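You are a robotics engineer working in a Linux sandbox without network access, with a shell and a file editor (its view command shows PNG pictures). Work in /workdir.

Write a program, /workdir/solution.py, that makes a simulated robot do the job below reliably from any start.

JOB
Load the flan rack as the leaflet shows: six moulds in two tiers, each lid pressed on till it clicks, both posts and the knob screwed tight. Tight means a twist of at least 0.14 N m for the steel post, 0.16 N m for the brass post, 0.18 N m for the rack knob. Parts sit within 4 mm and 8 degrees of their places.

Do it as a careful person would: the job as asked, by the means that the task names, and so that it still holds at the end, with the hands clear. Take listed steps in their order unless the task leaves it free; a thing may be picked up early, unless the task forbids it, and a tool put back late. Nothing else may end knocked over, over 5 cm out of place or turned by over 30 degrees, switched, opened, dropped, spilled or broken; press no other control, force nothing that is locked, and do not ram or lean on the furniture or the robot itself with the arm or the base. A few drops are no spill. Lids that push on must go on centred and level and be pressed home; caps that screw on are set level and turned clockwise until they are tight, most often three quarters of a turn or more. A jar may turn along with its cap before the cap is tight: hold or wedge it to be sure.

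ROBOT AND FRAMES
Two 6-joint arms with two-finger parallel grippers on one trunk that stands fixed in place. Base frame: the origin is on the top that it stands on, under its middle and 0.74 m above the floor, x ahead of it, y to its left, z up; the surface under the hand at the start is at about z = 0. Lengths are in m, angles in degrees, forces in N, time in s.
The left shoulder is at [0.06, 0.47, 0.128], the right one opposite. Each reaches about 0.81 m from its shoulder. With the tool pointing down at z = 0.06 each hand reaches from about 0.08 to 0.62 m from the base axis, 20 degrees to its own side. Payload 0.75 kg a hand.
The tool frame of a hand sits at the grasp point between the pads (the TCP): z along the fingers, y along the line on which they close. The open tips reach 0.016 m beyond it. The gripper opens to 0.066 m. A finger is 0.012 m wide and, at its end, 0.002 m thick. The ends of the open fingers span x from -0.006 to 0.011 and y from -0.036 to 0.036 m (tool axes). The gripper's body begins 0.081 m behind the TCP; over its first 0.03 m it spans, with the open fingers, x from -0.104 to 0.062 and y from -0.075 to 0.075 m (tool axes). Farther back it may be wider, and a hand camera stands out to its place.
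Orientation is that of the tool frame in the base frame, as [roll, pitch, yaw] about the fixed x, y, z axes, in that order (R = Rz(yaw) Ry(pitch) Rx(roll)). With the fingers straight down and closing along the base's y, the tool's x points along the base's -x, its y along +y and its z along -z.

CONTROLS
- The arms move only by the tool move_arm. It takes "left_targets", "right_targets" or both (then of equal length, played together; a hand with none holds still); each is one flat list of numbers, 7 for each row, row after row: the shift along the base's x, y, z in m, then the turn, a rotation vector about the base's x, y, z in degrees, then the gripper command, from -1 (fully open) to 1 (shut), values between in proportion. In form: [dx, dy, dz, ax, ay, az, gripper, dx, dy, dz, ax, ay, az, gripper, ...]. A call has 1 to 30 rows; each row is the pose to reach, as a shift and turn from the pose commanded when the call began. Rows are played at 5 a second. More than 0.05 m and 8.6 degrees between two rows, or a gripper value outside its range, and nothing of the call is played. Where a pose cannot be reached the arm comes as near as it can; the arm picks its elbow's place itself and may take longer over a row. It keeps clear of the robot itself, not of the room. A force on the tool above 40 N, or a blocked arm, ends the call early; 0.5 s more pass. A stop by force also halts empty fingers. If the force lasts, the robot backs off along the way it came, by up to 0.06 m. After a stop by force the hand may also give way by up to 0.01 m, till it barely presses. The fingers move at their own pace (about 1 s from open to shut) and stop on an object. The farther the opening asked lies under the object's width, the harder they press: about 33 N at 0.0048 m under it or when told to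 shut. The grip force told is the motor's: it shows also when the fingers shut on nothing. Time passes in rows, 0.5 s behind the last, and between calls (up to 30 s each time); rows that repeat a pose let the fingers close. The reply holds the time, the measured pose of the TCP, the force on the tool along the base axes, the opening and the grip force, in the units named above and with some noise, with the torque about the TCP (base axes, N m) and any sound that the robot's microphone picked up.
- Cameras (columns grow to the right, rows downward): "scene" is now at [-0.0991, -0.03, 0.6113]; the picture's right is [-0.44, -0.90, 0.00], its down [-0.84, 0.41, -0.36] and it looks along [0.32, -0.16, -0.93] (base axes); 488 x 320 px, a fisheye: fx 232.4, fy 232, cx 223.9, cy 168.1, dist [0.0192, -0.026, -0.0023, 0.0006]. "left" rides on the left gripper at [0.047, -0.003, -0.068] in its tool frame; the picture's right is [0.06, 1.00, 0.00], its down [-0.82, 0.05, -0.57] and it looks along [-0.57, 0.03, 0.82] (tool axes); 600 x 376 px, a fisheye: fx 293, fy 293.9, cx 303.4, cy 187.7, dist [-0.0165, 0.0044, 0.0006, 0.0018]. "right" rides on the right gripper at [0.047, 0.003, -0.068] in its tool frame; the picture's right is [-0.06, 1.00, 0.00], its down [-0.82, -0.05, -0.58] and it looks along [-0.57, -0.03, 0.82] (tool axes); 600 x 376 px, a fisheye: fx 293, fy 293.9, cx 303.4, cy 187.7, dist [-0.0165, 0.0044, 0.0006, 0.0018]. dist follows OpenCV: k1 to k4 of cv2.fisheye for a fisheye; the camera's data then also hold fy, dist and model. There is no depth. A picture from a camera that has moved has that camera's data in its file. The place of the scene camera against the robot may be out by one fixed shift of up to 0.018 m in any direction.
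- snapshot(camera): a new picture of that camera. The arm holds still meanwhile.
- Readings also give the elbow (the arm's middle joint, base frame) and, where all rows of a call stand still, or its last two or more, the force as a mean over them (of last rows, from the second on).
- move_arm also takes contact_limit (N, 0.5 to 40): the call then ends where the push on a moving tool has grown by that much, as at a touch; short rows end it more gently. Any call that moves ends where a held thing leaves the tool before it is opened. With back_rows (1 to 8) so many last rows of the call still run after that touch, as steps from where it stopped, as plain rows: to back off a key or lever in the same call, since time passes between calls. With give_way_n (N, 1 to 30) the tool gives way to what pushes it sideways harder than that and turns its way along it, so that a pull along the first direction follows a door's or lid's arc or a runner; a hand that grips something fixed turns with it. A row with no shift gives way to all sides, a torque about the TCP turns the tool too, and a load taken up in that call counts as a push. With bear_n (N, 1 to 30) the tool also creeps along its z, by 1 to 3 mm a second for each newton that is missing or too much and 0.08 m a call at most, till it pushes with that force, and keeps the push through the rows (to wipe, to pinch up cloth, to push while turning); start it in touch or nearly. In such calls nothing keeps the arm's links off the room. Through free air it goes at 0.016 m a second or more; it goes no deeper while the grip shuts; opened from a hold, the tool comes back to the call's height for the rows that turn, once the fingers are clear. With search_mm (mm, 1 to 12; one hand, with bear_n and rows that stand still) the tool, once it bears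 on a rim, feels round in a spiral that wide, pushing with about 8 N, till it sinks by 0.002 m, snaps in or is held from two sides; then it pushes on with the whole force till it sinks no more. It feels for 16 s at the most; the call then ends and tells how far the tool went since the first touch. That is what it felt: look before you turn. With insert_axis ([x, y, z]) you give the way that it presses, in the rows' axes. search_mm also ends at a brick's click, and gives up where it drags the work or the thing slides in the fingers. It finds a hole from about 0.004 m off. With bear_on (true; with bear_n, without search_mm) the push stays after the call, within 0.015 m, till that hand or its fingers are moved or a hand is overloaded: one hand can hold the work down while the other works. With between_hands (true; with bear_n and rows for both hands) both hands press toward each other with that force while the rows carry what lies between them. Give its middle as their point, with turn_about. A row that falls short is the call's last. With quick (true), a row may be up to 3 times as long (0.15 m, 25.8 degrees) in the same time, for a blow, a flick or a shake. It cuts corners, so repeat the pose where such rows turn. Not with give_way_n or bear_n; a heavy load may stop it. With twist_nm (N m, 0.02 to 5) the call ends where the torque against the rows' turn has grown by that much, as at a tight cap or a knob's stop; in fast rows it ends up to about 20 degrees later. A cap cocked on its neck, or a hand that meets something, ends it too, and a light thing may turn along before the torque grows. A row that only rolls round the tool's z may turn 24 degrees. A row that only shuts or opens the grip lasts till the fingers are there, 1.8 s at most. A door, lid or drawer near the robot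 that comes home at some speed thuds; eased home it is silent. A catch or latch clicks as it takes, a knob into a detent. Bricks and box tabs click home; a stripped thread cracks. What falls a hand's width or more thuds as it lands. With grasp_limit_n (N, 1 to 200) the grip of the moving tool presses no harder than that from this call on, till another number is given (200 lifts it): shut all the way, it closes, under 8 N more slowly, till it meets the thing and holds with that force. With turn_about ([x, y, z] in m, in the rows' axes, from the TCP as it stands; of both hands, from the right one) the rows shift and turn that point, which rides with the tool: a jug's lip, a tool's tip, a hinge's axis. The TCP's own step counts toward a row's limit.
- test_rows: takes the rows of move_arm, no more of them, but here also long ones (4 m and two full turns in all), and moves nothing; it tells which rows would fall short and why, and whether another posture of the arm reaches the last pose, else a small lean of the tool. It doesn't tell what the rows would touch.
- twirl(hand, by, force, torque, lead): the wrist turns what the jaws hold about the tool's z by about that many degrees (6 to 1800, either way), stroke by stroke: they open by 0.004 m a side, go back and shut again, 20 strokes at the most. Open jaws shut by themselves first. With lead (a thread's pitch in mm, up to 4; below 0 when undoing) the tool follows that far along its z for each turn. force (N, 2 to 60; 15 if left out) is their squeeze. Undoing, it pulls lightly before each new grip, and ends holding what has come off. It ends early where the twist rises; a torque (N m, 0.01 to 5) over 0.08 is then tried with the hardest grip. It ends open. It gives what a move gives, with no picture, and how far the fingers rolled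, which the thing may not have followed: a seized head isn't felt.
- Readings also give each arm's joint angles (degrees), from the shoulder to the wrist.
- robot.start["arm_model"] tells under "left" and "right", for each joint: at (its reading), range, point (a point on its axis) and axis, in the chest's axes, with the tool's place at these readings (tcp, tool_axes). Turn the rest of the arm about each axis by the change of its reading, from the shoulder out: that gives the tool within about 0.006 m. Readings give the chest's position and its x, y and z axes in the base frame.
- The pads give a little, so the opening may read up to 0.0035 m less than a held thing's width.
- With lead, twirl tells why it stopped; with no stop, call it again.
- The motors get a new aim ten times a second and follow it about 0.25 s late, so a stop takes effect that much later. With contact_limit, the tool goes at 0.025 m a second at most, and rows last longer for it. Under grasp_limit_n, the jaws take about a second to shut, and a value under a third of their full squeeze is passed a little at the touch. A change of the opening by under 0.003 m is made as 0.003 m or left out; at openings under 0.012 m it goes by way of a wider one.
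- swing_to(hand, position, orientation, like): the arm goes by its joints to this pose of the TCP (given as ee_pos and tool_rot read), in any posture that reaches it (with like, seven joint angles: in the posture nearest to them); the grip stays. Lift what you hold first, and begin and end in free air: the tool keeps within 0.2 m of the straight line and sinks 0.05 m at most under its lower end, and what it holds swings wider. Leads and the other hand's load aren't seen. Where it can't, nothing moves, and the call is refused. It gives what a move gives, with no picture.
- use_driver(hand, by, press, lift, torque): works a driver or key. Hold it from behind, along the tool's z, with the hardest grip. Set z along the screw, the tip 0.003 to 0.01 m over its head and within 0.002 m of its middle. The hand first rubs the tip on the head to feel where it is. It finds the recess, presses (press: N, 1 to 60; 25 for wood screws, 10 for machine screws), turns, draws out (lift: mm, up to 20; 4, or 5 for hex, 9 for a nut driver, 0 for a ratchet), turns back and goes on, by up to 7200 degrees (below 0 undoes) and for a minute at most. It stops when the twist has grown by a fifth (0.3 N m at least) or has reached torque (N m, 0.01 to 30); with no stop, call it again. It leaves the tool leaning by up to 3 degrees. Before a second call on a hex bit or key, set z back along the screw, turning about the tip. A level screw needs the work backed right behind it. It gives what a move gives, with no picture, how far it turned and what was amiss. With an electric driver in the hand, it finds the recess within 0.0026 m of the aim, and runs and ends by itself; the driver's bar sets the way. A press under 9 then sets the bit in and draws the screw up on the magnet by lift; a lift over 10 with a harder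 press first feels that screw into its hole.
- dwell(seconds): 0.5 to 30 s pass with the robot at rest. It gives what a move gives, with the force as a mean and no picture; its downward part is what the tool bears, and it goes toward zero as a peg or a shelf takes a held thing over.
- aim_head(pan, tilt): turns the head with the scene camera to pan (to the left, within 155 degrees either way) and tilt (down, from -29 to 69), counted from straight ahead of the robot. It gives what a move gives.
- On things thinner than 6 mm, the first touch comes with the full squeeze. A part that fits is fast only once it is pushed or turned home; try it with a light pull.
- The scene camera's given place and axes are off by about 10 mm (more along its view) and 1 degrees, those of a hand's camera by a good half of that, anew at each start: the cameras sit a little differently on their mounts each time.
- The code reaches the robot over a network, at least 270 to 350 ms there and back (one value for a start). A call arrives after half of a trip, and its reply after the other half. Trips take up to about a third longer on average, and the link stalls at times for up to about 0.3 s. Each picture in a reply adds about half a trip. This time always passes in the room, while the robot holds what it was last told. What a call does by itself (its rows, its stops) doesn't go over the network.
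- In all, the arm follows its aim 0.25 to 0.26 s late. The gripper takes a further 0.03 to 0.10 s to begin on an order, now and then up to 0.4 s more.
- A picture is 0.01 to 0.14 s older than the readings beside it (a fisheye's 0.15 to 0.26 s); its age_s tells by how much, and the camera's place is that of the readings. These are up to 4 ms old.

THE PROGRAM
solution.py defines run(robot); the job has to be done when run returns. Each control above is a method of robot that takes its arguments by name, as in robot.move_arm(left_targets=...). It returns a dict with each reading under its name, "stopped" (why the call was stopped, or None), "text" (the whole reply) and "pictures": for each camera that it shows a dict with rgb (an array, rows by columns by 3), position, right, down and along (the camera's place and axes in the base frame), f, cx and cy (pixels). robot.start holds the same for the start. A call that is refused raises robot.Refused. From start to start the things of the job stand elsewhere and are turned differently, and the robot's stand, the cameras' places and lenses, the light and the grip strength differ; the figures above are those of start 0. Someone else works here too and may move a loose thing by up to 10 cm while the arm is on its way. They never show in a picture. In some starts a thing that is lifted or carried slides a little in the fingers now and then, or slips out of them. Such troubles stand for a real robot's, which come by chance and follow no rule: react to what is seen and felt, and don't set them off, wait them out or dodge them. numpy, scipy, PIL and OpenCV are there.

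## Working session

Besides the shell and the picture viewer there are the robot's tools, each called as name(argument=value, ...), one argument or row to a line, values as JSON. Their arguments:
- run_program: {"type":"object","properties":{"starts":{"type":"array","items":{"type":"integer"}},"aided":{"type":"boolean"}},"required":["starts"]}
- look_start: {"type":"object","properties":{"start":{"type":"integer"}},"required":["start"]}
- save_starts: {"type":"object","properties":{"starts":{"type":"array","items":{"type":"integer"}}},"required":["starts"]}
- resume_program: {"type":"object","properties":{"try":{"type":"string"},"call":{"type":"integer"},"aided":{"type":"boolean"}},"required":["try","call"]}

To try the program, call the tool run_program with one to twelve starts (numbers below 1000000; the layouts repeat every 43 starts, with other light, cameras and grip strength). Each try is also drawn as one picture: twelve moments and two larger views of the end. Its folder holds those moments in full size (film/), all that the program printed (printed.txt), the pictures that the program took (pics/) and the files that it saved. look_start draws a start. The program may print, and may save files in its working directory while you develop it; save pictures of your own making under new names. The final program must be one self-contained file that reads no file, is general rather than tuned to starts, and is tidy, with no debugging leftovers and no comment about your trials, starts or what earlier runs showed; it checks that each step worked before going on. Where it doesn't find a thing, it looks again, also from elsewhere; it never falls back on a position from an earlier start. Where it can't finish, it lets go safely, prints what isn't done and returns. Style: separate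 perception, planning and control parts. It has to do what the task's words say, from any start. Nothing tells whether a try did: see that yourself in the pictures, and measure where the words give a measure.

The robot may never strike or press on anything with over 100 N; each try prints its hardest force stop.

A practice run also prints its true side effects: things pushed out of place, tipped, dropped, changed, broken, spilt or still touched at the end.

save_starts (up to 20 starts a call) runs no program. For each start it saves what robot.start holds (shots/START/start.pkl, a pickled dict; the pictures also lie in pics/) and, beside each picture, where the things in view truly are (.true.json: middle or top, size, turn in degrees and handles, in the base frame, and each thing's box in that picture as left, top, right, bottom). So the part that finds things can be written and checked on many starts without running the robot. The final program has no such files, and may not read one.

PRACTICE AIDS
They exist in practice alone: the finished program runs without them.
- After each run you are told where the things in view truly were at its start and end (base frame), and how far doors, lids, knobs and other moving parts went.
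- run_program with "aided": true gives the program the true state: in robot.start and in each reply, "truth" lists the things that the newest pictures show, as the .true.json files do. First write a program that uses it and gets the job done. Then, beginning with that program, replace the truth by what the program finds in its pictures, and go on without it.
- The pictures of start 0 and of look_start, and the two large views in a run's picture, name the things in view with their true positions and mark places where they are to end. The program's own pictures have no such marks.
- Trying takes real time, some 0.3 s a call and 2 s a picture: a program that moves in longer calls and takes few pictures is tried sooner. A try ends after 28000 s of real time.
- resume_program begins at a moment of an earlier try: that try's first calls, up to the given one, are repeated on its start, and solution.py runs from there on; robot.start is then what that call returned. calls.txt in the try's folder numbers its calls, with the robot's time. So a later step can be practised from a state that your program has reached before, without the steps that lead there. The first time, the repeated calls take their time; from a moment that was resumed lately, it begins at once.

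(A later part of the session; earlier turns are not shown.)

```bash
cd /workdir; cat src/e_plan.py
```

```text
# ======================================================================================
# Planning
# ======================================================================================
# Obstacles are upright cylinders, one to a row: x, y, radius, top, and how much they count.
# A Move is the way in which one arm takes a thing to a target: grasp is the tool's pose in the
# thing's frame, and turn is by how much the thing ends turned against the target's frame.
Move = namedtuple('Move', 'cost arm thing grasp turn')
COMFORT = 13 * MM
HOVER = 14 * MM
STAGING_COST, SHUNNING_COST = 45, 200
TRUNK = np.array([[0, 0, TRUNK_RADIUS, 0.185, 1]])


def part_obstacles(things):
    return np.reshape([[x, y, radius, z + radius * np.sin(tilt_of(frame)), 1]
                       for frame, radius, low, high in solids_of(things)
                       for x, y, z in apply(frame, np.linspace(high * UP, low * UP, 5 if lies(frame) else 1))], (-1, 5))


def ground_obstacles(ground):
    """Foreign things are of unknown height: they are taken to rise steeply from their outline."""
    depth, places = depth_in(ground.foreign)[::8, ::8], TABLE.points[::8, ::8]
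    keep = (depth > 6 * MM) & (depth < 0.16) & (flat_distance(places.T, (0, 0)).T > TRUNK_RADIUS + 40 * MM)
    rows = np.ones(keep.sum())
    return np.vstack([TRUNK, np.c_[places[keep][:, :2], 9 * MM * rows, np.maximum(1.75 * depth[keep], 0.11), 0.1 * rows]])


def hand_points(gap):
    """Points round the wrist, and on the underside of the fingers, the gripper's body, its outrigger and its camera."""
    points = [40 * MM * heading(np.arange(8) * 45 * DEG) - height * UP for height in (0.13, 0.17, 0.21)]
    for side in (1, -1):
        front, back, outer_back, outer_front = finger_corners(gap, side, np.arange(0, 97, 8) * MM)
        points += [front, back, *np.linspace(outer_back, outer_front, 4)]
    for first, last, half, z in ((-40, 40, 75, -81), (-110, -50, 35, -95), (34, 64, 17, -62)):
        xs, ys = np.linspace(first, last, (last - first) // 14 + 2), np.linspace(-half, half, half // 7 + 2)
        points.append(np.array(list(product(xs, ys, [z]))) * MM)
    return np.vstack(points)


def load_points(kind, hold):
    return apply(hold, np.vstack([radius * heading(np.arange(0, 2 * np.pi, 12 * MM / max(radius, 15 * MM))) + end * UP
                                  for radius, *ends in kind.solids for end in ends]))


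def spacings(tools, points, obstacles, margin):
    """For each pose, point and nearby obstacle: how far beside and how far above it the point is."""
    at = (points @ tools[:, :3, :3].transpose(0, 2, 1) + tools[:, None, :3, 3]).astype(np.float32)
    away = np.linalg.norm(tools[:, None, :2, 3] - obstacles[:, :2], axis=2).min(0) - obstacles[:, 2]
    widest = np.linalg.norm(at[..., :2] - tools[:, None, :2, 3], axis=2).max()
    near = obstacles[(away < widest + margin) & (obstacles[:, 3] + margin > at[..., 2].min())].astype(np.float32)
    beside = np.hypot(at[..., 0, None] - near[:, 0], at[..., 1, None] - near[:, 1]) - near[:, 2]
    return beside, at[..., 2, None] - near[:, 3], near[:, 4]


def lift_needed(tools, points, obstacles, margin):
    beside, above, _ = spacings(tools, points, obstacles, margin + 5 * MM)
    return np.where(beside < margin, margin + 5 * MM - above, 0).max((1, 2), initial=0)


def pose_costs(kin, tools, points, obstacles, rise):
    """How awkward it is to work at each pose: crowded, stretched or twisted; infinite if out of reach."""
    spare = kin.longest - np.maximum(kin.stretch(tools), kin.stretch(pose(rise * UP) @ tools))
    rolls = np.abs([kin.roll(tool) for tool in tools])
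    wrists = (tools @ kin.wrist)[:, :2] - kin.shoulder[:2]
    nearest = np.clip(-wrists @ kin.shoulder[:2] / (wrists ** 2).sum(1), 0, 1)[:, None] * wrists + kin.shoulder[:2]
    usable = (spare > 2 * MM) & (rolls < 150 * DEG) & (np.linalg.norm(nearest, axis=1) > TRUNK_RADIUS + 50 * MM)
    strains = np.maximum(np.abs(kin.bends(tools) - 68 * DEG) - 36 * DEG, 0)
    costs = 0.1 * (np.maximum(22 * MM - spare, 0) / MM) ** 2 + (rolls / (30 * DEG)) ** 2 + (strains / (2 * DEG)) ** 2
    usable &= strains < 16 * DEG
    costs[~usable] = np.inf
    if usable.any():
        beside, above, weights = spacings(tools[usable], points, obstacles, COMFORT)
        costs[usable] += (np.maximum(COMFORT - np.maximum(beside, above).min(1), 0) / MM) ** 2 @ weights
    return costs


def resemblance(tools, others):
    """For each pose, how many of the others are much like it."""
    others = np.reshape(others, (-1, 4, 4))
    near = np.linalg.norm(tools[:, None, :3, 3] - others[:, :3, 3], axis=2) < 20 * MM
    return (near & (np.einsum('aij,bij->ab', tools[:, :3, :3], others[:, :3, :3]) > 1 + 2 * np.cos(25 * DEG))).sum(1)


def grasp_of(kind, yaw, lean):
    """The tool's pose in the part's frame. What is to be screwed is taken on the wrist's axis."""
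    rotation, tip = tool_rotation(yaw, lean), TIP * [not kind.twist, 1, 1]
    return pose((kind.tips + 6 * MM * abs(np.sin(lean))) * UP - rotation @ tip, rotation)


def plan_lying(arm, thing, target, obstacles):
    """Take a lying thing. To stand it up, the hand leans one way when it takes it and the other way at the end."""
    kind, moves = thing.kind, []
    points, pads = hand_points(kind.opening), TIP - 0.22 * kind.width * UP
    if lies(target):
        turns, leans = [0], product((0, np.pi), (0, 14, -14))
    else:
        turns, leans = np.arange(36) * 10 * DEG, ((0, -32), (np.pi, 40))
    for yaw, lean in leans:
        rotation = tool_rotation(yaw, kind.prone * np.cos(yaw) + lean * DEG)
        grasp = pose((kind.tips + 7 * MM) * UP - rotation @ pads, rotation)
        take, puts = (thing.pose @ grasp)[None], np.array([turned(target, turn) @ grasp for turn in turns])
        costs = (pose_costs(arm.kin, take, points, obstacles, kind.tips + 22 * MM)
                 + SHUNNING_COST * resemblance(take, arm.shunned) + abs(lean) / 4)
        if np.isfinite(costs[0]):
            costs = costs + pose_costs(arm.kin, puts, points, obstacles, kind.clear)
            moves.append(Move(costs.min(), arm, thing, grasp, turns[costs.argmin()]))
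    return cheapest(move for move in moves if np.isfinite(move.cost))


def plan_turning(arm, thing, spot, obstacles):
    """Ways to lay a lying thing on the spot so that it points another way; the cost includes standing it up then."""
    for frame in fallen_poses(thing.kind, spot[:3, 3])[::9]:
        second = plan_lying(arm, Thing(thing.kind, frame), spot, obstacles)
        first = second and plan_lying(arm, thing, frame, obstacles)
        if first:
            yield first._replace(cost=first.cost + second.cost + STAGING_COST), frame


def plan_move(arm, thing, target, obstacles, into_seat):
    """The least awkward way for this arm to take the thing to the target; None if there is none."""
    if lies(thing.pose):
        return plan_lying(arm, thing, target, obstacles)
    kind, yaws = thing.kind, np.arange(36) * 10 * DEG
    points, alike = hand_points(kind.opening), max(round(kind.period / (10 * DEG)), 1)
    rise = max(kind.clear, kind.entry + 6 * MM if into_seat else 0)
    most = 0 if into_seat and kind.twist else kind.lean
    best = None
    for lean in sorted(span(most, 4 * DEG), key=abs):
        extra = abs(lean) / DEG * (3 if lean > 0 else 4)
        if lean < -16.1 * DEG or (best and extra >= best.cost):
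            continue
        grasps = np.array([grasp_of(kind, yaw, lean) for yaw in yaws])
        take, put = (pose_costs(arm.kin, frame @ grasps, points, obstacles, height).reshape(-1, alike)
                     for frame, height in ((thing.pose, kind.clear + 15 * MM), (target, rise)))
        take += SHUNNING_COST * resemblance(thing.pose @ grasps, arm.shunned).reshape(-1, alike)
        costs = take.min(0) + put.min(0) + extra
        k = costs.argmin()
        if costs[k] < (best.cost if best else np.inf):
            taken, laid = take[:, k].argmin() * alike + k, put[:, k].argmin() * alike + k
            best = Move(costs[k], arm, thing, grasps[taken], yaws[laid] - yaws[taken])
    return best


def plan_laying(arm, spots, obstacles):
    """Where the arm can put down what it holds: at the thing's home, else upright on a spot, else on its side."""
    thing, kind, points = arm.held, arm.held.kind, hand_points(arm.held.kind.opening)
    standing = [turned(spot, turn) for spot in spots for turn in np.arange(36) * 10 * DEG]
    lying = [frame for spot in spots if kind.prone for frame in fallen_poses(kind, spot[:3, 3])[::3]]
    for places in filter(None, ([thing.home], standing, lying)):
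        tools = np.array(places) @ inverse(arm.hold)
        costs = pose_costs(arm.kin, tools, points, obstacles, 14 * MM)
        costs[(points @ tools[:, 2, :3].T + tools[:, 2, 3]).min(0) < -4 * MM] = np.inf
        if np.isfinite(costs.min()):
            return places[costs.argmin()]
    return thing.home


def cheapest(moves):
    return min(filter(None, moves), key=lambda move: move.cost, default=None)


def free_spots(ground, things, size, centres, within):
    """Some roomy places on the bare table for a part of this radius, within this distance of all the centres if may be."""
    inside = depth_in(ground.wood & (TABLE.points[..., 0] > 0))
    room = inside + 20 * MM
    for x, y, radius, top, _ in np.vstack([TRUNK, part_obstacles(things)]):
        room = np.minimum(room, TABLE.distances((x, y)) - radius - min(top, 0.15) / 4)
    too_far = np.max([np.maximum(TABLE.distances(centre) - within, 0) for centre in centres], axis=0)
    usable = (inside > size + 8 * MM) & (room > size + 5 * MM)
    return [upright(spot) for spot in peaks(usable * (1 + np.minimum(room, 0.075) - too_far), TABLE, 30 * MM, 6, 0)]


def viewpoint(kin, thing, tool, obstacles):
    """A pose from which the camera sees the thing well, turned like the given one if it can be."""
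    kind, azimuth = thing.kind, kin.azimuth(thing.position)
    ahead = TIP + [-0.25 * kind.radius, 0, max(35 * MM, 1.25 * kind.radius)]
    for rotation in [tool[:3, :3]] + [tool_rotation(azimuth, lean * DEG) for lean in range(0, 50, 8)]:
        view = pose(thing.extent[1] - rotation @ ahead, rotation)
        view = raised(view, lift_needed(view[None], hand_points(FULL_GAP), obstacles, 6 * MM)[0])
        if kin.stretch(view) < kin.longest - 3 * MM and abs(kin.roll(view)) < 160 * DEG:
            return view
    raise Trouble('there is no place from which to see the %s' % kind.name)


def between(kin, start, end, pace, bulge=0.0, split=1):
    """Poses one row apart from start to end, easing off at the end; split divides each row.

    The hand turns the way round that the wrist allows; bulge bends the way to the left.
    """
    turn = kin.roll(end) - kin.roll(start) + wrap(kin.azimuth(end @ kin.wrist) - kin.azimuth(start @ kin.wrist))
    shift = end[:3, 3] - start[:3, 3]
    rest = rotvec(rot(-turn * UP) @ end[:3, :3] @ start[:3, :3].T)
    side = np.cross(UP, shift) / (np.hypot(*shift[:2]) + 1e-9)
    count = int(np.ceil(max(np.hypot(np.linalg.norm(shift), np.pi * bulge) / pace,
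                            np.hypot(turn / 6.5, np.linalg.norm(rest) / 5) / DEG, 1e-3)))
    parts = np.r_[np.arange(count), [count - 0.4, count - 0.1] if count > 1 else [], count] / count
    parts = np.interp(np.arange((len(parts) - 1) * split + 1) / split, np.arange(len(parts)), parts)
    return np.array([pose(start[:3, 3] + part * shift + bulge * np.sin(np.pi * part) * side,
                          rot(part * turn * UP) @ rot(part * rest) @ start[:3, :3]) for part in parts])


def route(kin, start, goal, points, obstacles, pace=28 * MM):
    """Poses that lead up, over or round the obstacles as low as may be, and down to the goal."""
    bulges = (0, 0.05, -0.05, 0.1, -0.1, 0.15, -0.15) if flat_distance(start[:3, 3], goal[:3, 3]) > 0.06 else (0,)
    for margin in (15 * MM, 9 * MM, 4 * MM, MM):
        best, best_cost = None, np.inf
        for bulge in bulges:
            if 2 * abs(bulge) > best_cost:
                break
            fine = between(kin, start, goal, pace, bulge, split=3)
            lifts = lift_needed(fine, points, obstacles, margin)
            tools, rows = fine[::3], np.arange(len(fine[::3]))
            needs = tools[:, 2, 3] + maximum_filter1d(lifts, 5)[::3]
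            heights = (needs - pace * np.abs(rows[:, None] - rows)).max(1)
            heights = np.minimum(np.maximum.accumulate(heights), np.maximum.accumulate(heights[::-1])[::-1])
            cost = 2 * abs(bulge) + 4 * (heights.max() - tools[:, 2, 3].max())
            tools[:, 2, 3] = heights
            if cost < best_cost and kin.stretch(tools).max() < kin.longest:
                best, best_cost = tools, cost
        if best is not None:
            return [*between(kin, start, best[0], pace)[1:], *best[1:], *between(kin, best[-1], goal, pace)[1:]]
    raise Trouble('there is no way past the things on the table')


def waypoints(start, goal):
    """A hand that is to turn first comes near upright, and leans far over only once it has arrived."""
    if np.linalg.norm(step_between(start, goal)[3:]) < 20 * DEG:
        return [goal]
    return [pose(tool[:3, 3], tool_rotation(tool_yaw(tool), -0.35 * np.arcsin(tool[2, 0])))
            for tool in (start, goal) if tilt_of(-tool) > 36 * DEG] + [goal]


def overview_poses(kin, variant):
    """Poses from which a hand's camera sees its half of the table; each variant has others."""
    side = np.sign(kin.shoulder[1])
    ahead, outward, turn = [(0, 0, 0), (0.025, 0.02, -8), (-0.01, -0.02, 8)][variant % 3]
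    return [pose([x + ahead, side * (y + outward), 0.25], tool_rotation(side * (yaw + turn) * DEG, lean * DEG))
            for x, y, yaw, lean in ((0.33, 0.4, 0, 0), (0.42, 0.3, 0, 8), (0.35, 0.1, 0, 10), (0.25, 0.09, 0, 0),
                                    (0.28, 0.25, 0, 0), (0.17, 0.17, 0, -8), (0.13, 0.23, -165, -4),
                                    (0.11, 0.31, 0, -12), (0.2, 0.42, 0, 0))]


def calibration_poses(kin, place):
    rotations = [tool_rotation(kin.azimuth(place) + yaw * DEG, lean * DEG)
                 for yaw, lean in ((0, 8), (70, 0), (0, -10), (-70, 0), (0, 20))]
    return [pose(place + BASE_TOP * UP - rotation @ [-25 * MM, 0, 0.13], rotation) for rotation in rotations]


def views_round(kin, place, obstacles):
    """Those of the calibration poses over a place that the arm can take up, raised clear of the obstacles."""
    tools, points = np.array(calibration_poses(kin, place)), hand_points(FULL_GAP)
    tools[:, 2, 3] += lift_needed(tools, points, obstacles, 10 * MM)
    return tools[np.isfinite(pose_costs(kin, tools, points, obstacles, 0))]


def park_pose(kin):
    return pose([0.22, 0.37 * np.sign(kin.shoulder[1]), 0.24], tool_rotation(0))
```

```bash
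cd /workdir; cat src/f_arm.py
```

```text
# ======================================================================================
# Control: one arm
# ======================================================================================
SHOULDER, ELBOW, WRIST_ROLL = np.eye(6)[[1, 2, 5]]


class Arm:
    """Moves one arm, allowing for its joints' friction and sag and for errors in its readings.

    q is what the joints read and aim what their motors were told. A joint comes to rest short
    of its aim by its friction, its sag and a remainder, the bias, which is learnt on the way;
    lead is that part of the aim which makes up for friction.
    hold is the pose of the held thing in the tool's frame; shunned lists grasps that have failed.
    """

    FRICTION = np.array([0.27, 0.66, 0.5, 0.15, 0.17, 0.4]) * DEG
    SAG = np.array([0, 2.3, 2.1, 0, 0, 0]) * DEG
    STIFFNESS = np.array([43, 265, 227, 10, 37, 10])
    ROLL_RANGE = 162 * DEG
    SNUG = 0.07

    def __init__(self, robot, side):
        self.robot, self.side = robot, side
        self.kin = Kinematics(robot.start['arm_model'][side], np.array(robot.start['chest position']))
        self.offsets, self.grip = np.zeros(6), -1.0
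        self.held = self.hold = None
        self.sounds, self.idle_twists, self.shunned = [], [], []
        self.read(robot.start)
        self.mount = inverse(self.tool) @ Picture(robot.start['pictures'][side]).pose
        self.guess_aim()

    def read(self, reply):
        def value(name):
            return np.array(reply[self.side + '_' + name], float)
        seed = value('joint angles')[Kinematics.JOINTS] * DEG
        turn = Rotation.from_euler('xyz', value('tool_rot'), degrees=True).as_matrix()
        exact = self.kin.solve(pose(value('ee_pos'), turn), seed)
        self.q = seed if exact is None or np.abs(exact - seed).max() > 0.3 * DEG else exact
        self.gap, self.squeeze = float(value('finger_gap')), float(value('grip_force'))
        self.twist = -value('wrist_torque') @ turn[:, 2]
        if reply.get('heard'):
            self.sounds.append(str(reply['heard']))

    @property
    def tool(self):
        return self.kin.forward(self.q + self.offsets)

    def points(self):
        """Points on the hand and on what it holds, in the tool's frame."""
        hand = hand_points(max(self.gap, FULL_GAP * (1 - self.grip) / 2))
        return np.vstack([hand, load_points(self.held.kind, self.hold)]) if self.held else hand

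    def pin(self, picture):
        """Give one of this arm's pictures its camera's pose by the present calibration."""
        tool = self.kin.forward(picture.joints + self.offsets)
        picture.pose = tool @ self.mount
        hide_fingers(picture, tool, picture.gap)
        return picture

    def look(self):
        data = self.robot.snapshot(camera=self.side)['pictures'][self.side]
        return self.pin(Picture(data, self.side, self.q, self.gap))

    def sag(self, q):
        return -self.kin.chain(q)[1][2] * self.SAG

    def lag(self):
        return self.aim + self.sag(self.q) - self.q

    def guess_aim(self):
        """After a call that moved the motors' aim by itself, take it to lie where the arm rests."""
        self.aim, self.bias, self.lead, self.aim_known = self.q - self.sag(self.q), np.zeros(6), np.zeros(6), False

    def relax(self):
        """Aim the motors at where the arm is, so that it presses on nothing."""
        self.lead = np.zeros(6)
        if self.aim_known:
            self.play([self.q - self.sag(self.q) + self.bias])
        else:
            self.swing(self.q)

    def draw_in(self):
        """Bend the elbow, in case that the arm is stretched out straight."""
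        self.swing(self.posture(self.kin.drawn_in(self.tool, 20 * MM), self.q))

    def swing(self, q):
        """Go by the joints to a posture near by. Afterwards the motors' aim is known."""
        aim = q - self.sag(q)
        target = self.kin.forward(aim)
        angles = Rotation.from_matrix(target[:3, :3]).as_euler('xyz', degrees=True)
        try:
            self.read(self.robot.swing_to(hand=self.side, position=target[:3, 3].tolist(),
                                          orientation=angles.tolist(), like=np.insert(aim / DEG, 2, 0).tolist()))
        except self.robot.Refused:
            return
        self.aim, self.bias, self.aim_known = aim, np.zeros(6), True

    def send(self, steps, aim, **options):
        """Play rows of shifts and turns that end at this aim."""
        rows = np.array([[*step[:3], *step[3:] / DEG, self.grip] for step in steps])
        try:
            reply = self.robot.move_arm(**{self.side + '_targets': rows.ravel().tolist()}, **options)
        except self.robot.Refused as refusal:
            raise Trouble('a move of the %s arm was refused: %s' % (self.side, refusal))
        self.read(reply)
        self.aim = aim
        if reply['stopped'] or 'out of reach' in reply['text']:
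            self.guess_aim()
        if reply['stopped']:
            raise Trouble('the %s arm was stopped: %s' % (self.side, reply['stopped']))

    def play(self, aims, **options):
        start = self.kin.forward(self.aim)
        self.send([step_between(start, self.kin.forward(aim)) for aim in aims], aims[-1], **options)

    def posture(self, tool, seed):
        """The joint readings, near the seed, that give this pose. A joint at its end may stay a little short."""
        q = self.kin.solve(tool, seed + self.offsets + ELBOW * max(2 * self.kin.STRAIGHTEST - seed[2], 0))
        if q is not None and q[2] > 0.6 * self.kin.STRAIGHTEST:
            allowed = np.clip(q - self.offsets, self.kin.low + 4 * DEG, self.kin.high - 4 * DEG)
            if np.abs(q - self.offsets - allowed).max() < 10 * DEG:
                return allowed
        raise Trouble('the %s arm cannot reach there' % self.side)

    def track(self, postures):
        """Lead each joint through the postures, its aim running ahead by what friction takes.

        A joint that is to stand still keeps its aim, less that lead.
        """
        level, last, aims = self.aim - self.lead + self.sag(self.q), self.q, []
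        self.lead = np.zeros(6)
        for q in postures:
            moves = np.abs(q - last) > 0.02 * DEG
            self.lead = np.where(moves, np.sign(q - last) * self.FRICTION, self.lead)
            last, level = np.where(moves, q, last), np.where(moves, q + self.bias, level)
            aims.append(level - self.sag(last) + self.lead)
        self.play(aims)

    def bound_bias(self):
        """The bias, as far as it agrees with where the free arm has come to rest."""
        return np.clip(self.bias, self.lag() - self.FRICTION, self.lag() + self.FRICTION)

    def follow(self, tools, touching=False):
        """Go through poses that are one row apart. Only a way through free air tells the bias."""
        postures = [self.q]
        for tool in tools:
            postures.append(self.posture(tool, postures[-1]))
        for first in range(1, len(postures), 29):
            start, stretch = self.q, postures[first:first + 29]
            self.track(stretch + stretch[-1:])
            if not touching:
                last_step = stretch[-1] - ([start] * 4 + stretch)[-4]
                sure = (np.abs(last_step) > 0.25 * DEG) & (np.abs(self.q - start) > 0.15 * DEG)
                self.bias = np.where(sure, self.lag() - np.sign(last_step) * self.FRICTION, self.bound_bias())

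    def move(self, target, pace=30 * MM, touching=False):
        self.follow(between(self.kin, self.tool, target, pace)[1:], touching)

    def lift(self, height, way=UP, pace=10 * MM):
        """Raise the tool along this way, drawing it in toward the shoulder where the arm's reach ends."""
        tools = between(self.kin, self.tool, pose(height * way) @ self.tool, pace)[1:]
        self.follow([self.kin.drawn_in(tool) for tool in tools])

    def slopes(self, point):
        """How a point that rides with the tool moves with each joint."""
        tool, jacobian = self.kin.chain(self.q + self.offsets)
        return jacobian[:3] + np.cross(jacobian[3:].T, tool[:3, :3] @ point).T

    def wrist_bends(self, point, shift, way):
        """The turns of the wrist's two bending joints that shift a point of the tool so, except along this way."""
        return np.r_[0, 0, 0, np.linalg.solve(np.c_[self.slopes(point)[:, 3:5], way], shift)[:2], 0]

    def settle(self, target, point=TIP, way=UP, tolerance=0.5 * MM):
        """Bring a point of the tool onto the line that leads this way to its place in the target pose.

        Only the wrist bends for it, since the large joints go by jerks of some millimetres.
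        """
        for _ in range(6):
            turns = self.wrist_bends(point, apply(target, point) - apply(self.tool, point), way)
            turns *= np.abs(turns) * np.linalg.norm(self.slopes(point), axis=0) > tolerance
            if not turns.any():
                break
            self.track([self.q + np.clip(turns, -DEG, DEG)] * 2)
            self.bias = self.bound_bias()

    def centre(self, target):
        """Bring the fingers, which are near this pose, closely to it, unless something holds them off."""
        miss, rise = step_between(self.tool, target), 0.0
        if np.linalg.norm(miss[:3]) > 3.5 * MM or np.linalg.norm(miss[3:5]) > DEG:
            self.move(target, 5 * MM)
        self.settle(target)
        for _ in range(3):
            earlier, rise = rise, apply(target, TIP)[2] - apply(self.tool, TIP)[2]
            if abs(rise) < 3.5 * MM or abs(rise - earlier) < MM:
                break
            self.dip(TIP, rise, 3 * MM)
            self.settle(target)

    def dip_way(self, point):
        """How a point of the tool moves in a dip, for each unit of height."""
        return self.slopes(point)[:, 1] / self.slopes(point)[2, 1]

    def give(self, point, force):
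        """How far the shoulder lets a point of the tool yield to this force from below."""
        return force * self.slopes(point)[2, 1] ** 2 / self.STIFFNESS[1]

    def dip(self, point, rise, short):
        """Raise or lower a point of the tool by the shoulder alone. The other joints stick, so it keeps its line.

        It may end short by so much, where it meets something; if it stops sooner, it is aimed farther.
        """
        slope = self.slopes(point)[2, 1]
        goal = self.q[1] + rise / slope
        for _ in range(3):
            turn, count = SHOULDER * (goal - self.q[1]), int(abs(rise) / (3 * MM)) + 1
            self.track([self.q + turn * min(k + 1, count) / count for k in range(count + 1)])
            if (goal - self.q[1]) * slope * np.sign(rise) < short:
                return
            self.bias = self.bias + SHOULDER * np.clip(goal - self.q[1], -0.4 * DEG, 0.4 * DEG)

    def before_dip(self, target, point, rise):
        """The pose from which a dip by rise leads to the target."""
        q = self.posture(target, self.q) + self.offsets
        return self.kin.forward(q + SHOULDER * rise / self.slopes(point)[2, 1])

    def press(self, force):
        """Come down on what lies just under the finger tips, and bear on it for a moment with about this force.

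        Each joint is aimed on by as much as its share of the force bends it, so that nothing is pushed sideways.
        """
        slopes = self.slopes(TIP)[2]
        rest = np.where(SHOULDER, self.q - self.sag(self.q) + self.bias, self.aim - self.lead)
        touch = rest - SHOULDER * (np.sign(slopes[1]) * self.FRICTION + 3 * MM / slopes[1])
        self.lead = np.zeros(6)
        self.play([touch - share * force * slopes / self.STIFFNESS
                   for share in (0, 0, 0.25, 0.5, 0.75, 1, 1, 1, 1, 0.66, 0.33, 0)] + [rest] * 2)

    def roll_left(self, way):
        """How far the wrist can still roll clockwise (way 1) or back (way -1), seen from above."""
        return self.ROLL_RANGE - way * self.kin.spin * self.aim[5]

    def roll(self, angle):
        count = max(int(np.ceil(abs(angle) / (20 * DEG))), 1)
        axis = self.kin.forward(self.aim)[:3, 2]
        self.send([np.r_[0, 0, 0, axis * angle * k / count] for k in range(1, count + 1)],
                  self.aim + WRIST_ROLL * self.kin.spin * angle)

    def swivel(self, point, angle):
        """Roll clockwise about a point of the tool. The wrist bends to keep it in place; the large joints bear on."""
        place, postures = apply(self.tool, point), [self.q]
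        for _ in range(int(angle / (6 * DEG))):
            q = postures[-1] + WRIST_ROLL * self.kin.spin * 6 * DEG
            postures.append(q + self.wrist_bends(point, place - apply(self.kin.forward(q + self.offsets), point), UP))
        self.lead[:3] = 0
        self.track(postures + postures[-1:])

    def wind(self, goal, snug):
        """Roll clockwise, by small steps once the thing is snug, till its twist has reached the goal.

        It also ends where the fingers slip or the wrist runs out. Gives the twist that the thing has borne, over and
        above the wrist's own friction: the mean of the two highest readings, since the load eases off after each step.
        """
        twists, borne, gap = [], 0.0, self.gap
        while borne < goal and len(twists) < 9 and abs(self.gap - gap) < MM and self.roll_left(1) > 2 * DEG:
            self.roll(min((3 if snug or twists else 20) * DEG, self.roll_left(1)))
            twists.append(self.twist - np.mean(self.idle_twists))
            if np.mean(twists) < self.SNUG:
                self.idle_twists.append(self.twist)
                twists = []
            borne = sum(sorted(twists)[-2:]) / 2
        return borne

    def clicked(self):
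        return any('snap' in sound or 'click' in sound for sound in self.sounds)

    def aim_fingers(self, gap):
        """The fingers go to this gap in the course of the next move."""
        self.grip = 1 - 2 * gap / FULL_GAP

    def open(self, gap, bearing_on=False):
        if not bearing_on:
            self.relax()
        self.aim_fingers(gap)
        self.held = None
        for _ in range(3):
            self.play([self.aim] * 2)
            if self.gap > gap - 4 * MM:
                return
        raise Trouble('the %s hand does not open' % self.side)

    def shut(self, squeeze):
        self.relax()
        self.aim_fingers(0)
        for _ in range(3):
            self.play([self.aim] * 3, grasp_limit_n=squeeze)
            if self.squeeze > 0.6 * min(squeeze, 30):
                return

    def grips(self, kind):
        return self.grip > 0.99 and kind.width - 5 * MM < self.gap < kind.width + 4 * MM
```

```bash
cd /workdir; sed -n 1,330p src/g_job.py
```

```text
# ======================================================================================
# The job
# ======================================================================================
TIER = [MOULD] * 3 + [LID] * 3
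LEAFLET = TIER + [STEEL, SHELF, BRASS] + TIER + [COVER, KNOB]
PATIENCE = 20
STAGING_REACH = 0.53
SURE = 0.35
TWIST_MARGIN = 0.03
THREAD_PLAY = 14 * MM


class Job:
    """Knows where the rack and the loose parts are, and works through the leaflet."""

    def __init__(self, robot):
        self.arms = [Arm(robot, 'left'), Arm(robot, 'right')]
        self.shoulders = [arm.kin.shoulder for arm in self.arms]
        self.rack = self.ground = self.slack = None
        self.loose, self.missed, self.doubts, self.fixed, self.surveys = [], [], [], TRUNK, 0

    # ---------------------------------------------------------------- getting about
    def obstacles(self, without=None):
        things = self.loose + (self.rack.parts if self.rack else [])
        held = [arm.held for arm in self.arms]
        return np.vstack([self.fixed, part_obstacles(t for t in things if t is not without and t not in held)])

    def go(self, arm, goal, avoiding=()):
        for stop in waypoints(arm.tool, goal):
            arm.follow(route(arm.kin, arm.tool, stop, arm.points(), np.vstack([self.obstacles(), *avoiding])))

    def park(self, arm):
        goal = park_pose(arm.kin)
        if np.linalg.norm(step_between(arm.tool, goal)[:3]) > 30 * MM:
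            self.go(arm, goal)

    def travel(self, arm, goal, avoiding=()):
        for other in self.arms:
            if other is not arm:
                self.park(other)
        self.go(arm, goal, avoiding)

    # ---------------------------------------------------------------- finding things
    def overview(self):
        pictures = []
        for arm in self.arms:
            arm.aim_fingers(FULL_GAP)
            for tool in overview_poses(arm.kin, self.surveys):
                self.travel(arm, tool)
                pictures.append(arm.look())
        self.surveys += 1
        return pictures

    def pinned(self, pictures):
        return [arm.pin(picture) for arm in self.arms for picture in pictures if picture.camera == arm.side]

    def circle_plate(self, arm, kind, place):
        """Sightings of a plate from several sides."""
        sightings = []
        for tool in calibration_poses(arm.kin, place):
            if arm.kin.stretch(tool) < arm.kin.longest:
                self.travel(arm, tool)
                picture = arm.look()
                fit = sight_plate(picture, kind, place)
                if fit.support > 0.5:
                    sightings.append((picture.joints, inverse(fit.pose) @ picture.pose))
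                    place = fit.pose[:3, 3] * [1, 1, 0]
        if len(sightings) < 4:
            raise Trouble('the %s does not show well enough' % kind.name)
        return sightings

    def prepare(self):
        """Calibrate the arms, one on the base and one on the shelf, and take stock of the table."""
        for arm in self.arms:
            arm.draw_in()
        pictures = self.overview()
        for arm in self.arms:
            own = [picture for picture in pictures if picture.camera == arm.side]
            arm.mount = finger_mount(own, arm.kin, arm.offsets)
        places = find_plates(self.pinned(pictures))
        arms = sorted(self.arms, key=lambda arm: flat_distance(arm.kin.shoulder, places[0])
                      - flat_distance(arm.kin.shoulder, places[1]))
        plates = [Thing(kind, upright(place)) for kind, place in zip((BASE, SHELF), places)]
        sightings = [self.circle_plate(arm, plate.kind, plate.position) for arm, plate in zip(arms, plates)]
        mounts = [arm.mount for arm in arms]
        for _ in range(2):
            ground = Ground(self.pinned(pictures), plates)
            for arm, plate, seen, mount in zip(arms, plates, sightings, mounts):
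                arm.offsets, arm.mount, plate.pose = solve_calibration(
                    arm.kin, mount, seen, ground.level(plate.position, PLATE_RADIUS))
        base = plates[0]
        second = best_sighting([picture for picture in self.pinned(pictures) if picture.camera == arms[1].side],
                               base.position, partial(sight_plate, kind=BASE, near=base.position))
        if second.support < 0.5:
            raise Trouble('the %s hand does not see the base' % arms[1].side)
        turns = shoulder_errors([arm.kin.shoulder for arm in arms], [base.pose, second.pose])
        for arm, turn in zip(arms, turns):
            arm.offsets[0] += turn * arm.kin.swing
        base.pose = upright(arms[0].kin.shoulder, turns[0]) @ pose(-arms[0].kin.shoulder) @ base.pose
        self.rack = Rack(base)
        self.note_stock(self.pinned(pictures))

    def astray(self):
        """The parts that lie on the rack, but not in their places."""
        return [thing for thing in self.loose if self.rack.bears(thing)]

    def out_of_order(self, thing):
        return self.rack.bears(thing) or lies(thing.pose)

    def note_stock(self, pictures):
        self.ground, found = take_stock(pictures, self.rack.parts + self.astray(), self.shoulders, self.missed)
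        self.loose, self.fixed = self.astray() + found, ground_obstacles(self.ground)

    def survey(self):
        """Look over the whole table again."""
        pictures = self.overview()
        fit = best_sighting(pictures, self.rack.base.position,
                            partial(search_rack, rack=self.rack, blockers=solids_of(self.astray())))
        if not self.astray():
            if fit.support < SURE:
                raise Trouble('the rack is not in view')
            self.rack.move_to(fit.pose)
        self.note_stock(pictures)

    def others(self, thing):
        return solids_of(other for other in self.loose + self.rack.parts if other is not thing)

    def note_pose(self, thing, fit):
        if fit.support < SURE:
            self.loose.remove(thing)
            self.missed.append(thing)
            raise Trouble('the %s is not where it was seen' % thing.kind.name)
        thing.pose = at_rest(fit.pose, (2 if thing.kind.period else 4) * DEG)

    def refind(self, arm, thing, within):
        """Update the pose of a loose thing from a new picture."""
        tilt = (8 if self.rack.bears(thing) else 0.4) * DEG
        self.note_pose(thing, sight_loose(arm.look(), thing, within, self.others(thing), tilt))

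    def refind_lying_post(self, arm, post):
        """Update the pose of a lying post from pictures taken from several sides."""
        place, pictures = post.extent[0], []
        for tool in views_round(arm.kin, place, self.obstacles()):
            self.travel(arm, tool)
            pictures.append(arm.look())
        if not pictures:
            raise Trouble('there is no place from which to see the %s' % post.kind.name)
        hide_things(pictures, [thing for thing in self.loose + self.rack.parts if thing is not post])
        self.note_pose(post, search_lying_post(pictures, post.kind, Grid(place - 0.12, place + 0.12)))

    def approach(self, move, target, into_seat):
        """Look at the thing from near by. Gives the move that suits what shows; None if the choice no longer holds."""
        arm, thing, axis = move.arm, move.thing, move.thing.pose[:3, 2]
        arm.aim_fingers(FULL_GAP)
        if thing.is_lying_post:
            self.refind_lying_post(arm, thing)
        else:
            anywhere_near = part_obstacles([thing]) + [0, 0, 0.1, 0, 0]
            self.travel(arm, viewpoint(arm.kin, thing, thing.pose @ move.grasp, self.obstacles()), [anywhere_near])
            self.refind(arm, thing, 30 * MM)
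        if thing.pose[:3, 2] @ axis < np.cos(35 * DEG):
            return None
        return plan_move(arm, thing, target, self.obstacles(thing), into_seat)

    def see_rack(self, picture, blockers=()):
        """The base's pose as this picture shows it."""
        fit = sight_rack(picture, self.rack, [*blockers, *solids_of(
            thing for thing in self.loose if all(thing is not arm.held for arm in self.arms))])
        if fit.support < SURE:
            raise Trouble('the rack is not where it was seen')
        return fit.pose

    def see_hold(self, arm, picture):
        """Note how the held thing sits in the fingers now; tells whether that shows."""
        fit = sight_held(picture, arm.held.kind, arm.tool, arm.hold)
        if not arm.grips(arm.held.kind):
            raise Trouble('the %s has left the hand' % arm.held.kind.name)
        if fit.support > SURE:
            arm.hold = inverse(arm.tool) @ fit.pose
        return fit.support > SURE

    def preview(self, move, seat):
        """Look at the seat with the empty hand, turned as it will be when it brings the part; gives the seat as seen."""
        arm, kind = move.arm, move.thing.kind
        arm.aim_fingers(FULL_GAP)
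        tool = raised(turned(self.rack.base.pose @ seat, move.turn) @ move.grasp, kind.entry)
        self.hover(arm, tool, lift_needed(tool[None], hand_points(FULL_GAP), self.obstacles(), 4 * MM)[0])
        picture = arm.look()
        self.rack.move_to(self.see_rack(picture))
        if kind is not LID:
            return seat
        mould = self.rack.open_mould()
        fit = sight_seated_mould(picture, mould.pose, self.others(mould))
        if fit.support < SURE:
            raise Trouble('the mould that is to get its lid does not show')
        mould.pose = fit.pose
        return self.rack.seat(kind)

    # ---------------------------------------------------------------- choosing
    def best_move(self, things, target, into_seat):
        return cheapest(plan_move(arm, thing, target, self.obstacles(thing), into_seat)
                        for thing in things for arm in self.arms)

    def spots_for(self, thing, arm):
        """Free places on the table, near the thing and well within this arm's reach."""
        others = [other for other in self.loose + self.rack.parts if other is not thing]
        size = max(thing.kind.radius, thing.kind.height / 2)
        return free_spots(self.ground, others, size, [thing.position, arm.kin.shoulder], 0.3)

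    def rescue(self, thing):
        """The move that puts a part back on the table, and its place there.

        That is upright, unless the part lies pointing a way in which it is awkward to stand up.
        """
        obstacles, plans = self.obstacles(thing), []
        for arm in self.arms:
            for spot in self.spots_for(thing, arm) if lies(thing.pose) else [thing.home]:
                move = plan_move(arm, thing, spot, obstacles, False)
                plans += [(move, spot)] if move else []
                plans += plan_turning(arm, thing, spot, obstacles) if lies(thing.pose) else []
        if not plans:
            self.missed.append(thing)
            raise Trouble('neither hand can set the %s right' % thing.kind.name)
        return min(plans, key=lambda plan: plan[0].cost)

    def choose(self, kind, target):
        """The next move for a part of this kind, and the spot on the table for it, unless it goes to its seat.

        A part that is astray or lies is set right first; one that the wrong hand reaches is put ready for the other.
        """
        for thing in self.loose:
            if self.out_of_order(thing):
                return self.rescue(thing)
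        things = [thing for thing in self.loose if thing.kind is kind]
        things = [thing for thing in things if thing.staged] or things
        if not things:
            self.missed.clear()
            raise Trouble('no %s is in view' % kind.name)
        direct = self.best_move(things, target, True)
        if direct and (things[0].staged or tilt_of(-direct.grasp) < 9 * DEG):
            return direct, None
        spots = free_spots(self.ground, self.loose + self.rack.parts, kind.radius, self.shoulders, STAGING_REACH)
        second = self.best_move([Thing(kind, spot) for spot in spots], target, True)
        first = second and self.best_move(things, second.thing.pose, False)
        if first and (not direct or first.cost + second.cost + STAGING_COST < direct.cost):
            return first, second.thing.pose
        if not direct:
            raise Trouble('neither hand can bring the %s to its place' % kind.name)
        return direct, None

    # ---------------------------------------------------------------- taking and putting
    def grasp(self, arm, thing, grasp):
        """From over the thing, bring the fingers round it and shut them."""
        kind, tool = thing.kind, thing.pose @ grasp
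        arm.shunned.append(tool)
        arm.move(raised(tool, thing.clear - 5 * MM), 10 * MM)
        arm.settle(tool, tolerance=1.5 * MM)
        arm.move(tool, 10 * MM)
        arm.centre(tool)
        if np.linalg.norm(step_between(arm.tool, tool)[:3]) > 5 * MM:
            raise Trouble('the fingers do not get round the %s' % kind.name)
        arm.hold = inverse(arm.tool) @ thing.pose
        arm.hold[1, 3] -= apply(arm.hold, kind.tips * UP)[1]
        arm.shut(kind.squeeze)
        if not arm.grips(kind):
            raise Trouble('the fingers have not got the %s' % kind.name)
        arm.shunned.pop()

    def take(self, move):
        """Pick up the thing that the hand has come near to."""
        arm, thing, kind = move.arm, move.thing, move.thing.kind
        arm.aim_fingers(kind.opening)
        self.travel(arm, raised(thing.pose @ move.grasp, thing.clear))
        if not thing.is_lying_post:
            self.refind(arm, thing, 0)
        self.grasp(arm, thing, move.grasp)
        arm.held = thing
        if lies(thing.pose):
            arm.lift(kind.tips + 22 * MM)
        else:
            arm.lift((28 if self.rack.bears(thing) else 22) * MM, thing.pose[:3, 2])

    def hover(self, arm, tool, height):
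        """Go over a pose of the tool, by some way more than the height if the arm reaches there."""
        poses = [raised(tool, height + extra) for extra in (HOVER, 10 * MM, 6 * MM)]
        self.travel(arm, next((p for p in poses if arm.kin.stretch(p) < arm.kin.longest - MM), poses[-1]))

    def release(self, arm, thing):
        """Open the fingers and raise them straight up till they are clear of the thing."""
        arm.open(thing.kind.opening)
        rise = thing.extent[1, 2] + 8 * MM - apply(arm.tool, TIP)[2]
        if rise > 0:
            arm.lift(rise)

    def lay_down(self, arm):
        """Put the held thing on the table: at its home, if the way in which it sits in the fingers allows that."""
        thing = arm.held
        thing.home = plan_laying(arm, self.spots_for(thing, arm), self.obstacles())
        self.hover(arm, thing.home @ inverse(arm.hold), 8 * MM)
        if not lies(thing.home):
            self.see_hold(arm, arm.look())
        tool = thing.home @ inverse(arm.hold)
        arm.move(raised(tool, 5 * MM), 6 * MM)
        arm.move(raised(tool, -3 * MM), 2 * MM, touching=True)
        thing.pose = thing.home
        self.release(arm, thing)

    def enter(self, arm, kind, tool, reach):
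        """Dip the part in the fingers into the mouth of its seat; tells whether it has gone in.

        Where it lands on the rim, it is lifted and tried again, first in the same spot, then around it.
        """
        foot, drop = arm.hold[:3, 3], min(kind.entry - kind.rest, 6 * MM)
        mouth = raised(tool, kind.entry)

        def height():
            return apply(arm.tool, foot)[2] - apply(mouth, foot)[2]

        arm.move(arm.before_dip(mouth, foot, 5 * MM), 6 * MM)
        arm.sounds.clear()
        rim, depth = -np.inf, max(arm.give(foot, 9), 7 * MM)
        for shift in [np.zeros(3)] * 2 + list(reach * heading(np.array([0, 180, 120, 300, 60, 240]) * DEG)):
            arm.settle(pose(shift) @ mouth, foot, arm.dip_way(foot))
            arm.dip(foot, -depth - height(), depth + 2 * MM)
            if kind is LID and height() > -drop:
                arm.press(10)
            rim = max(rim, height())
            if arm.clicked() or height() < max(-0.5 * drop, rim - 0.7 * drop):
```

```bash
cd /workdir; sed -n 331,640p src/g_job.py
```

```text
                return True
            arm.dip(foot, 5 * MM - height(), 2.5 * MM)
        return False

    def sink(self, arm, kind, tool):
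        """Lower the part, which has entered its seat, all the way."""
        def height():
            return step_between(tool, arm.tool)[2] - kind.rest

        foot = arm.hold[:3, 3]
        depth = max(arm.give(foot, 4), 4 * MM)
        if kind.period:
            arm.move(raised(tool, -2 * MM), 2.5 * MM, touching=True)
        if height() > 0.5 * MM:
            arm.dip(foot, -depth - height(), depth + 1.5 * MM)
        if not -8 * MM < height() < (6 if kind.period else 3.5) * MM:
            raise Trouble('the %s does not go into its seat' % kind.name)

    def line_up(self, arm, seat):
        """Bring the held part over its seat and take a last look; gives the tool's pose that seats it."""
        kind = arm.held.kind
        self.hover(arm, self.rack.base.pose @ seat @ inverse(arm.hold), kind.entry)
        picture = arm.look()
        if not self.see_hold(arm, picture):
            raise Trouble('the %s does not sit right in the hand' % kind.name)
        if not kind.period:
            base = self.see_rack(picture, Thing(kind, arm.tool @ arm.hold).solids())
            if kind is not LID:
                self.rack.move_to(base)
            elif flat_distance(base[:3, 3], self.rack.base.position) > 5 * MM:
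                raise Trouble('the rack has moved')
        return self.rack.base.pose @ seat @ inverse(arm.hold)

    def on_stud(self, arm, seat):
        """Whether a picture, too, shows the part in the fingers down on its stud."""
        kind, picture = arm.held.kind, arm.look()
        if not self.see_hold(arm, picture):
            return False
        self.rack.move_to(self.see_rack(picture, Thing(kind, arm.tool @ arm.hold).solids()))
        off = (inverse(self.rack.base.pose @ seat) @ arm.tool @ arm.hold)[:3, 3]
        return np.hypot(*off[:2]) < 3 * MM and off[2] < kind.entry - 2.5 * MM

    def insert(self, arm, seat):
        """Put the held part into its seat."""
        thing, kind = arm.held, arm.held.kind
        for reach in (1.4 * MM, 2.2 * MM, 3 * MM):
            tool = self.line_up(arm, seat)
            if self.enter(arm, kind, tool, reach):
                self.sink(arm, kind, tool)
                if not kind.twist or self.on_stud(arm, seat):
                    thing.pose = self.rack.base.pose @ seat
                    return
                arm.lift(kind.entry, pace=5 * MM)
        raise Trouble('the %s does not find its way in' % kind.name)

    def press_home(self, arm):
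        """Let go of the lid, so that it lies level, and press beside its knob till it clicks."""
        arm.open(LID.width + 6 * MM)
        for force in (22, 27, 32):
            if arm.clicked():
                return
            try:
                arm.press(force)
            except Trouble:
                arm.relax()
        if not arm.clicked():
            raise Trouble('the lid does not click')

    def sits_right(self, arm, thing, seat):
        """Look at a part that has been put in its seat, note where it is, and tell whether that will do."""
        kind = thing.kind
        arm.aim_fingers(FULL_GAP)
        self.travel(arm, viewpoint(arm.kin, thing, arm.tool, self.obstacles()))
        picture = arm.look()
        if not kind.period:
            self.rack.move_to(self.see_rack(picture))
        place = self.rack.base.pose @ seat
        fit = sight(picture, kind, place, self.others(thing), (0.4 if kind is MOULD else 3) * DEG)
        if fit.support < SURE:
            raise Trouble('the %s does not show in its place' % kind.name)
        off = inverse(place) @ fit.pose
        thing.pose = upright(fit.pose[:3, 3], yaw_of(fit.pose))
        return (np.hypot(*off[:2, 3]) < (6 if kind.period else 3) * MM and abs(off[2, 3]) < 4 * MM
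                and tilt_of(off) < 5 * DEG and abs(yaw_of(off)) < 2.5 * DEG)

    def reseat(self, move, seat):
        """Take a part that sits askew, lift it a little and set it down in its place."""
        arm, thing, kind = move.arm, move.thing, move.thing.kind
        lift = (4 if kind.period else 11) * MM
        arm.aim_fingers(kind.opening)
        self.travel(arm, raised(thing.pose @ move.grasp, kind.clear))
        self.grasp(arm, thing, move.grasp)
        arm.lift(lift, pace=5 * MM)
        tool = self.rack.base.pose @ seat @ inverse(arm.hold)
        if kind.period:
            arm.move(raised(tool, lift), 5 * MM)
        elif not self.enter(arm, kind, tool, 2 * MM):
            arm.held = thing
            raise Trouble('the %s does not find its way in' % kind.name)
        self.sink(arm, kind, tool)
        self.release(arm, thing)

    def inspect(self, move, seat):
        """Make sure that the part sits in its seat, setting it right if need be."""
        thing = move.thing
        for _ in range(2):
            if self.sits_right(move.arm, thing, seat):
                break
            self.reseat(move, seat)
        else:
            if not self.sits_right(move.arm, thing, seat):
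                raise Trouble('the %s does not sit in its place' % thing.kind.name)
        place = self.rack.base.pose @ seat
        thing.pose = turned(place, yaw_of(inverse(place) @ thing.pose))

    def add(self, kind):
        """Put the next part on the rack, or bring it a stage nearer."""
        seat = self.rack.seat(kind)
        move, spot = self.choose(kind, self.rack.base.pose @ seat)
        tool = move.thing.pose @ move.grasp
        try:
            if spot is None:
                self.put_on(move, seat)
            else:
                self.put_ready(move, spot)
        except Trouble:
            move.arm.shunned.append(tool)
            raise

    def put_ready(self, move, spot):
        """Take the thing and stand it on this spot of the table."""
        move = self.approach(move, spot, False)
        if move is None:
            return
        move.thing.staged, move.thing.home = not self.out_of_order(move.thing), turned(spot, move.turn)
        self.take(move)
        self.lay_down(move.arm)

    def put_on(self, move, seat):
        """Take the thing and put it in its seat on the rack."""
        seat = self.preview(move, seat)
        move = self.approach(move, self.rack.base.pose @ seat, True)
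        if move is None:
            return
        arm, thing, kind, seat = move.arm, move.thing, move.thing.kind, turned(seat, move.turn)
        thing.home = thing.pose
        self.take(move)
        self.insert(arm, seat)
        if kind.twist:
            arm.held, self.slack = None, arm
        elif kind is LID:
            self.press_home(arm)
            self.release(arm, thing)
            try:
                self.inspect(move, seat)
            except Trouble as trouble:
                self.doubts.append('a lid has clicked, but %s' % trouble)
                self.clear_hands()
                thing.pose = self.rack.base.pose @ seat
        else:
            self.release(arm, thing)
            self.inspect(move, seat)
        self.loose.remove(thing)
        self.rack.parts.append(thing)

    # ---------------------------------------------------------------- screwing
    def start_thread(self, arm, thing):
        """Turn the part, which is still in the fingers, so that its thread takes, and let go of it."""
        arm.swivel(arm.hold[:3, 3], min(arm.roll_left(1), 150 * DEG))
        arm.open(thing.kind.width + THREAD_PLAY, bearing_on=True)

    def back_to_thread(self, arm, thing):
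        """After a trouble, come over the part that is being screwed on. If it has gone, it is to be put on again."""
        kind = thing.kind
        arm.aim_fingers(kind.width + THREAD_PLAY)
        tool = upright(thing.position) @ grasp_of(kind, arm.kin.azimuth(thing.position), 0)
        self.travel(arm, raised(tool, kind.rest + kind.clear))
        try:
            self.see_thread(arm, thing, kind.rest / 2)
        except Trouble:
            self.rack.parts.remove(thing)
            self.slack = None
            raise

    def see_thread(self, arm, thing, height):
        """Look at the part that is being screwed on; gives its height over its seat."""
        fit = sight(arm.look(), thing.kind, raised(thing.pose, height), tilt=DEG)
        if fit.support < SURE:
            raise Trouble('the %s does not show on its stud' % thing.kind.name)
        shift = (apply(fit.pose, thing.kind.tips * UP) - thing.position) * [1, 1, 0]
        self.rack.move_to(pose(shift) @ self.rack.base.pose)
        return fit.pose[2, 3] - thing.position[2]

    def regrip(self, arm, thing, height, squeeze):
        """Roll the open fingers back and take the part on the wrist's axis; gives its height over its seat."""
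        for share in (1 / 3, 1 / 2, 1):
            arm.roll(-share * arm.roll_left(-1))
            arm.idle_twists.append(-arm.twist)
        height = self.see_thread(arm, thing, height)
        arm.centre(raised(upright(thing.position) @ grasp_of(thing.kind, tool_yaw(arm.tool), 0), height))
        arm.shut(squeeze)
        if not arm.grips(thing.kind):
            raise Trouble('the fingers have not got the %s' % thing.kind.name)
        return height

    def tighten(self):
        """Screw the last part down, stroke by stroke, till it bears its twist.

        The knob's twist passes through both posts, so they get as much. The steel post gets more still,
        and a second stroke, lest it give way later and turn the shelf.
        """
        arm, thing = self.slack, self.rack.parts[-1]
        kind, height, squeeze, borne = thing.kind, thing.kind.rest, thing.kind.squeeze, 0.0
        goal = KNOB.twist + TWIST_MARGIN * (3 if kind is STEEL else 1)
        if arm.grips(kind):
            self.start_thread(arm, thing)
        else:
            self.back_to_thread(arm, thing)
        arm.move(raised(upright(thing.position) @ grasp_of(kind, tool_yaw(arm.tool), 0), height), 5 * MM)
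        for _ in range(14):
            height = self.regrip(arm, thing, height, squeeze)
            earlier, borne = borne, arm.wind(goal, snug=borne > 0)
            if borne >= kind.twist + TWIST_MARGIN and (kind is not STEEL or earlier > arm.SNUG):
                self.slack = None
                self.release(arm, thing)
                return
            if borne > arm.SNUG:
                squeeze = min(1.25 * squeeze, 50)
            arm.open(kind.width + THREAD_PLAY)
        raise Trouble('the %s does not come tight' % kind.name)

    # ---------------------------------------------------------------- the whole
    def clear_hands(self):
        """Put down what is held and bring the hands up."""
        for arm in self.arms:
            if arm.held and arm.grips(arm.held.kind):
                self.rise(arm)
                self.lay_down(arm)
            if arm.grip > 0.99:
                arm.open(min(arm.gap + 14 * MM, FULL_GAP))
            self.rise(arm)

    def rise(self, arm):
        if not arm.aim_known:
            arm.relax()
        height = lift_needed(arm.tool[None], arm.points(), self.obstacles(), 15 * MM)[0]
        if height > 0:
            arm.lift(height)

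    def undone(self):
        placed = len(self.rack.parts) - 1 if self.rack else 0
        tighten = ['tighten the ' + self.rack.parts[-1].kind.name] if self.slack else []
        return tighten + ['put on a ' + kind.name for kind in LEAFLET[placed:]]

    def step(self):
        if self.rack is None:
            self.prepare()
        elif self.slack:
            self.tighten()
        else:
            self.add(LEAFLET[len(self.rack.parts) - 1])

    def work(self):
        """Go step by step. After any trouble, clear the hands and look over the table before trying again."""
        in_vain, in_order = 0, True
        while self.undone() and in_vain < PATIENCE:
            before = len(self.undone())
            try:
                if not in_order:
                    self.clear_hands()
                    if self.rack:
                        self.survey()
                self.step()
                in_order = True
            except Trouble as trouble:
                print('Trouble: %s.' % trouble)
                in_order = False
            in_vain = in_vain + 1 if len(self.undone()) == before else 0
        try:
            self.clear_hands()
            for arm in self.arms:
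                self.park(arm)
        except Trouble as trouble:
            print('Trouble: %s.' % trouble)


def run(robot):
    job = Job(robot)
    job.work()
    for doubt in job.doubts:
        print('Not sure: %s.' % doubt)
    print('Not done: %s.' % ', '.join(job.undone()) if job.undone() else 'The rack is loaded.')
```

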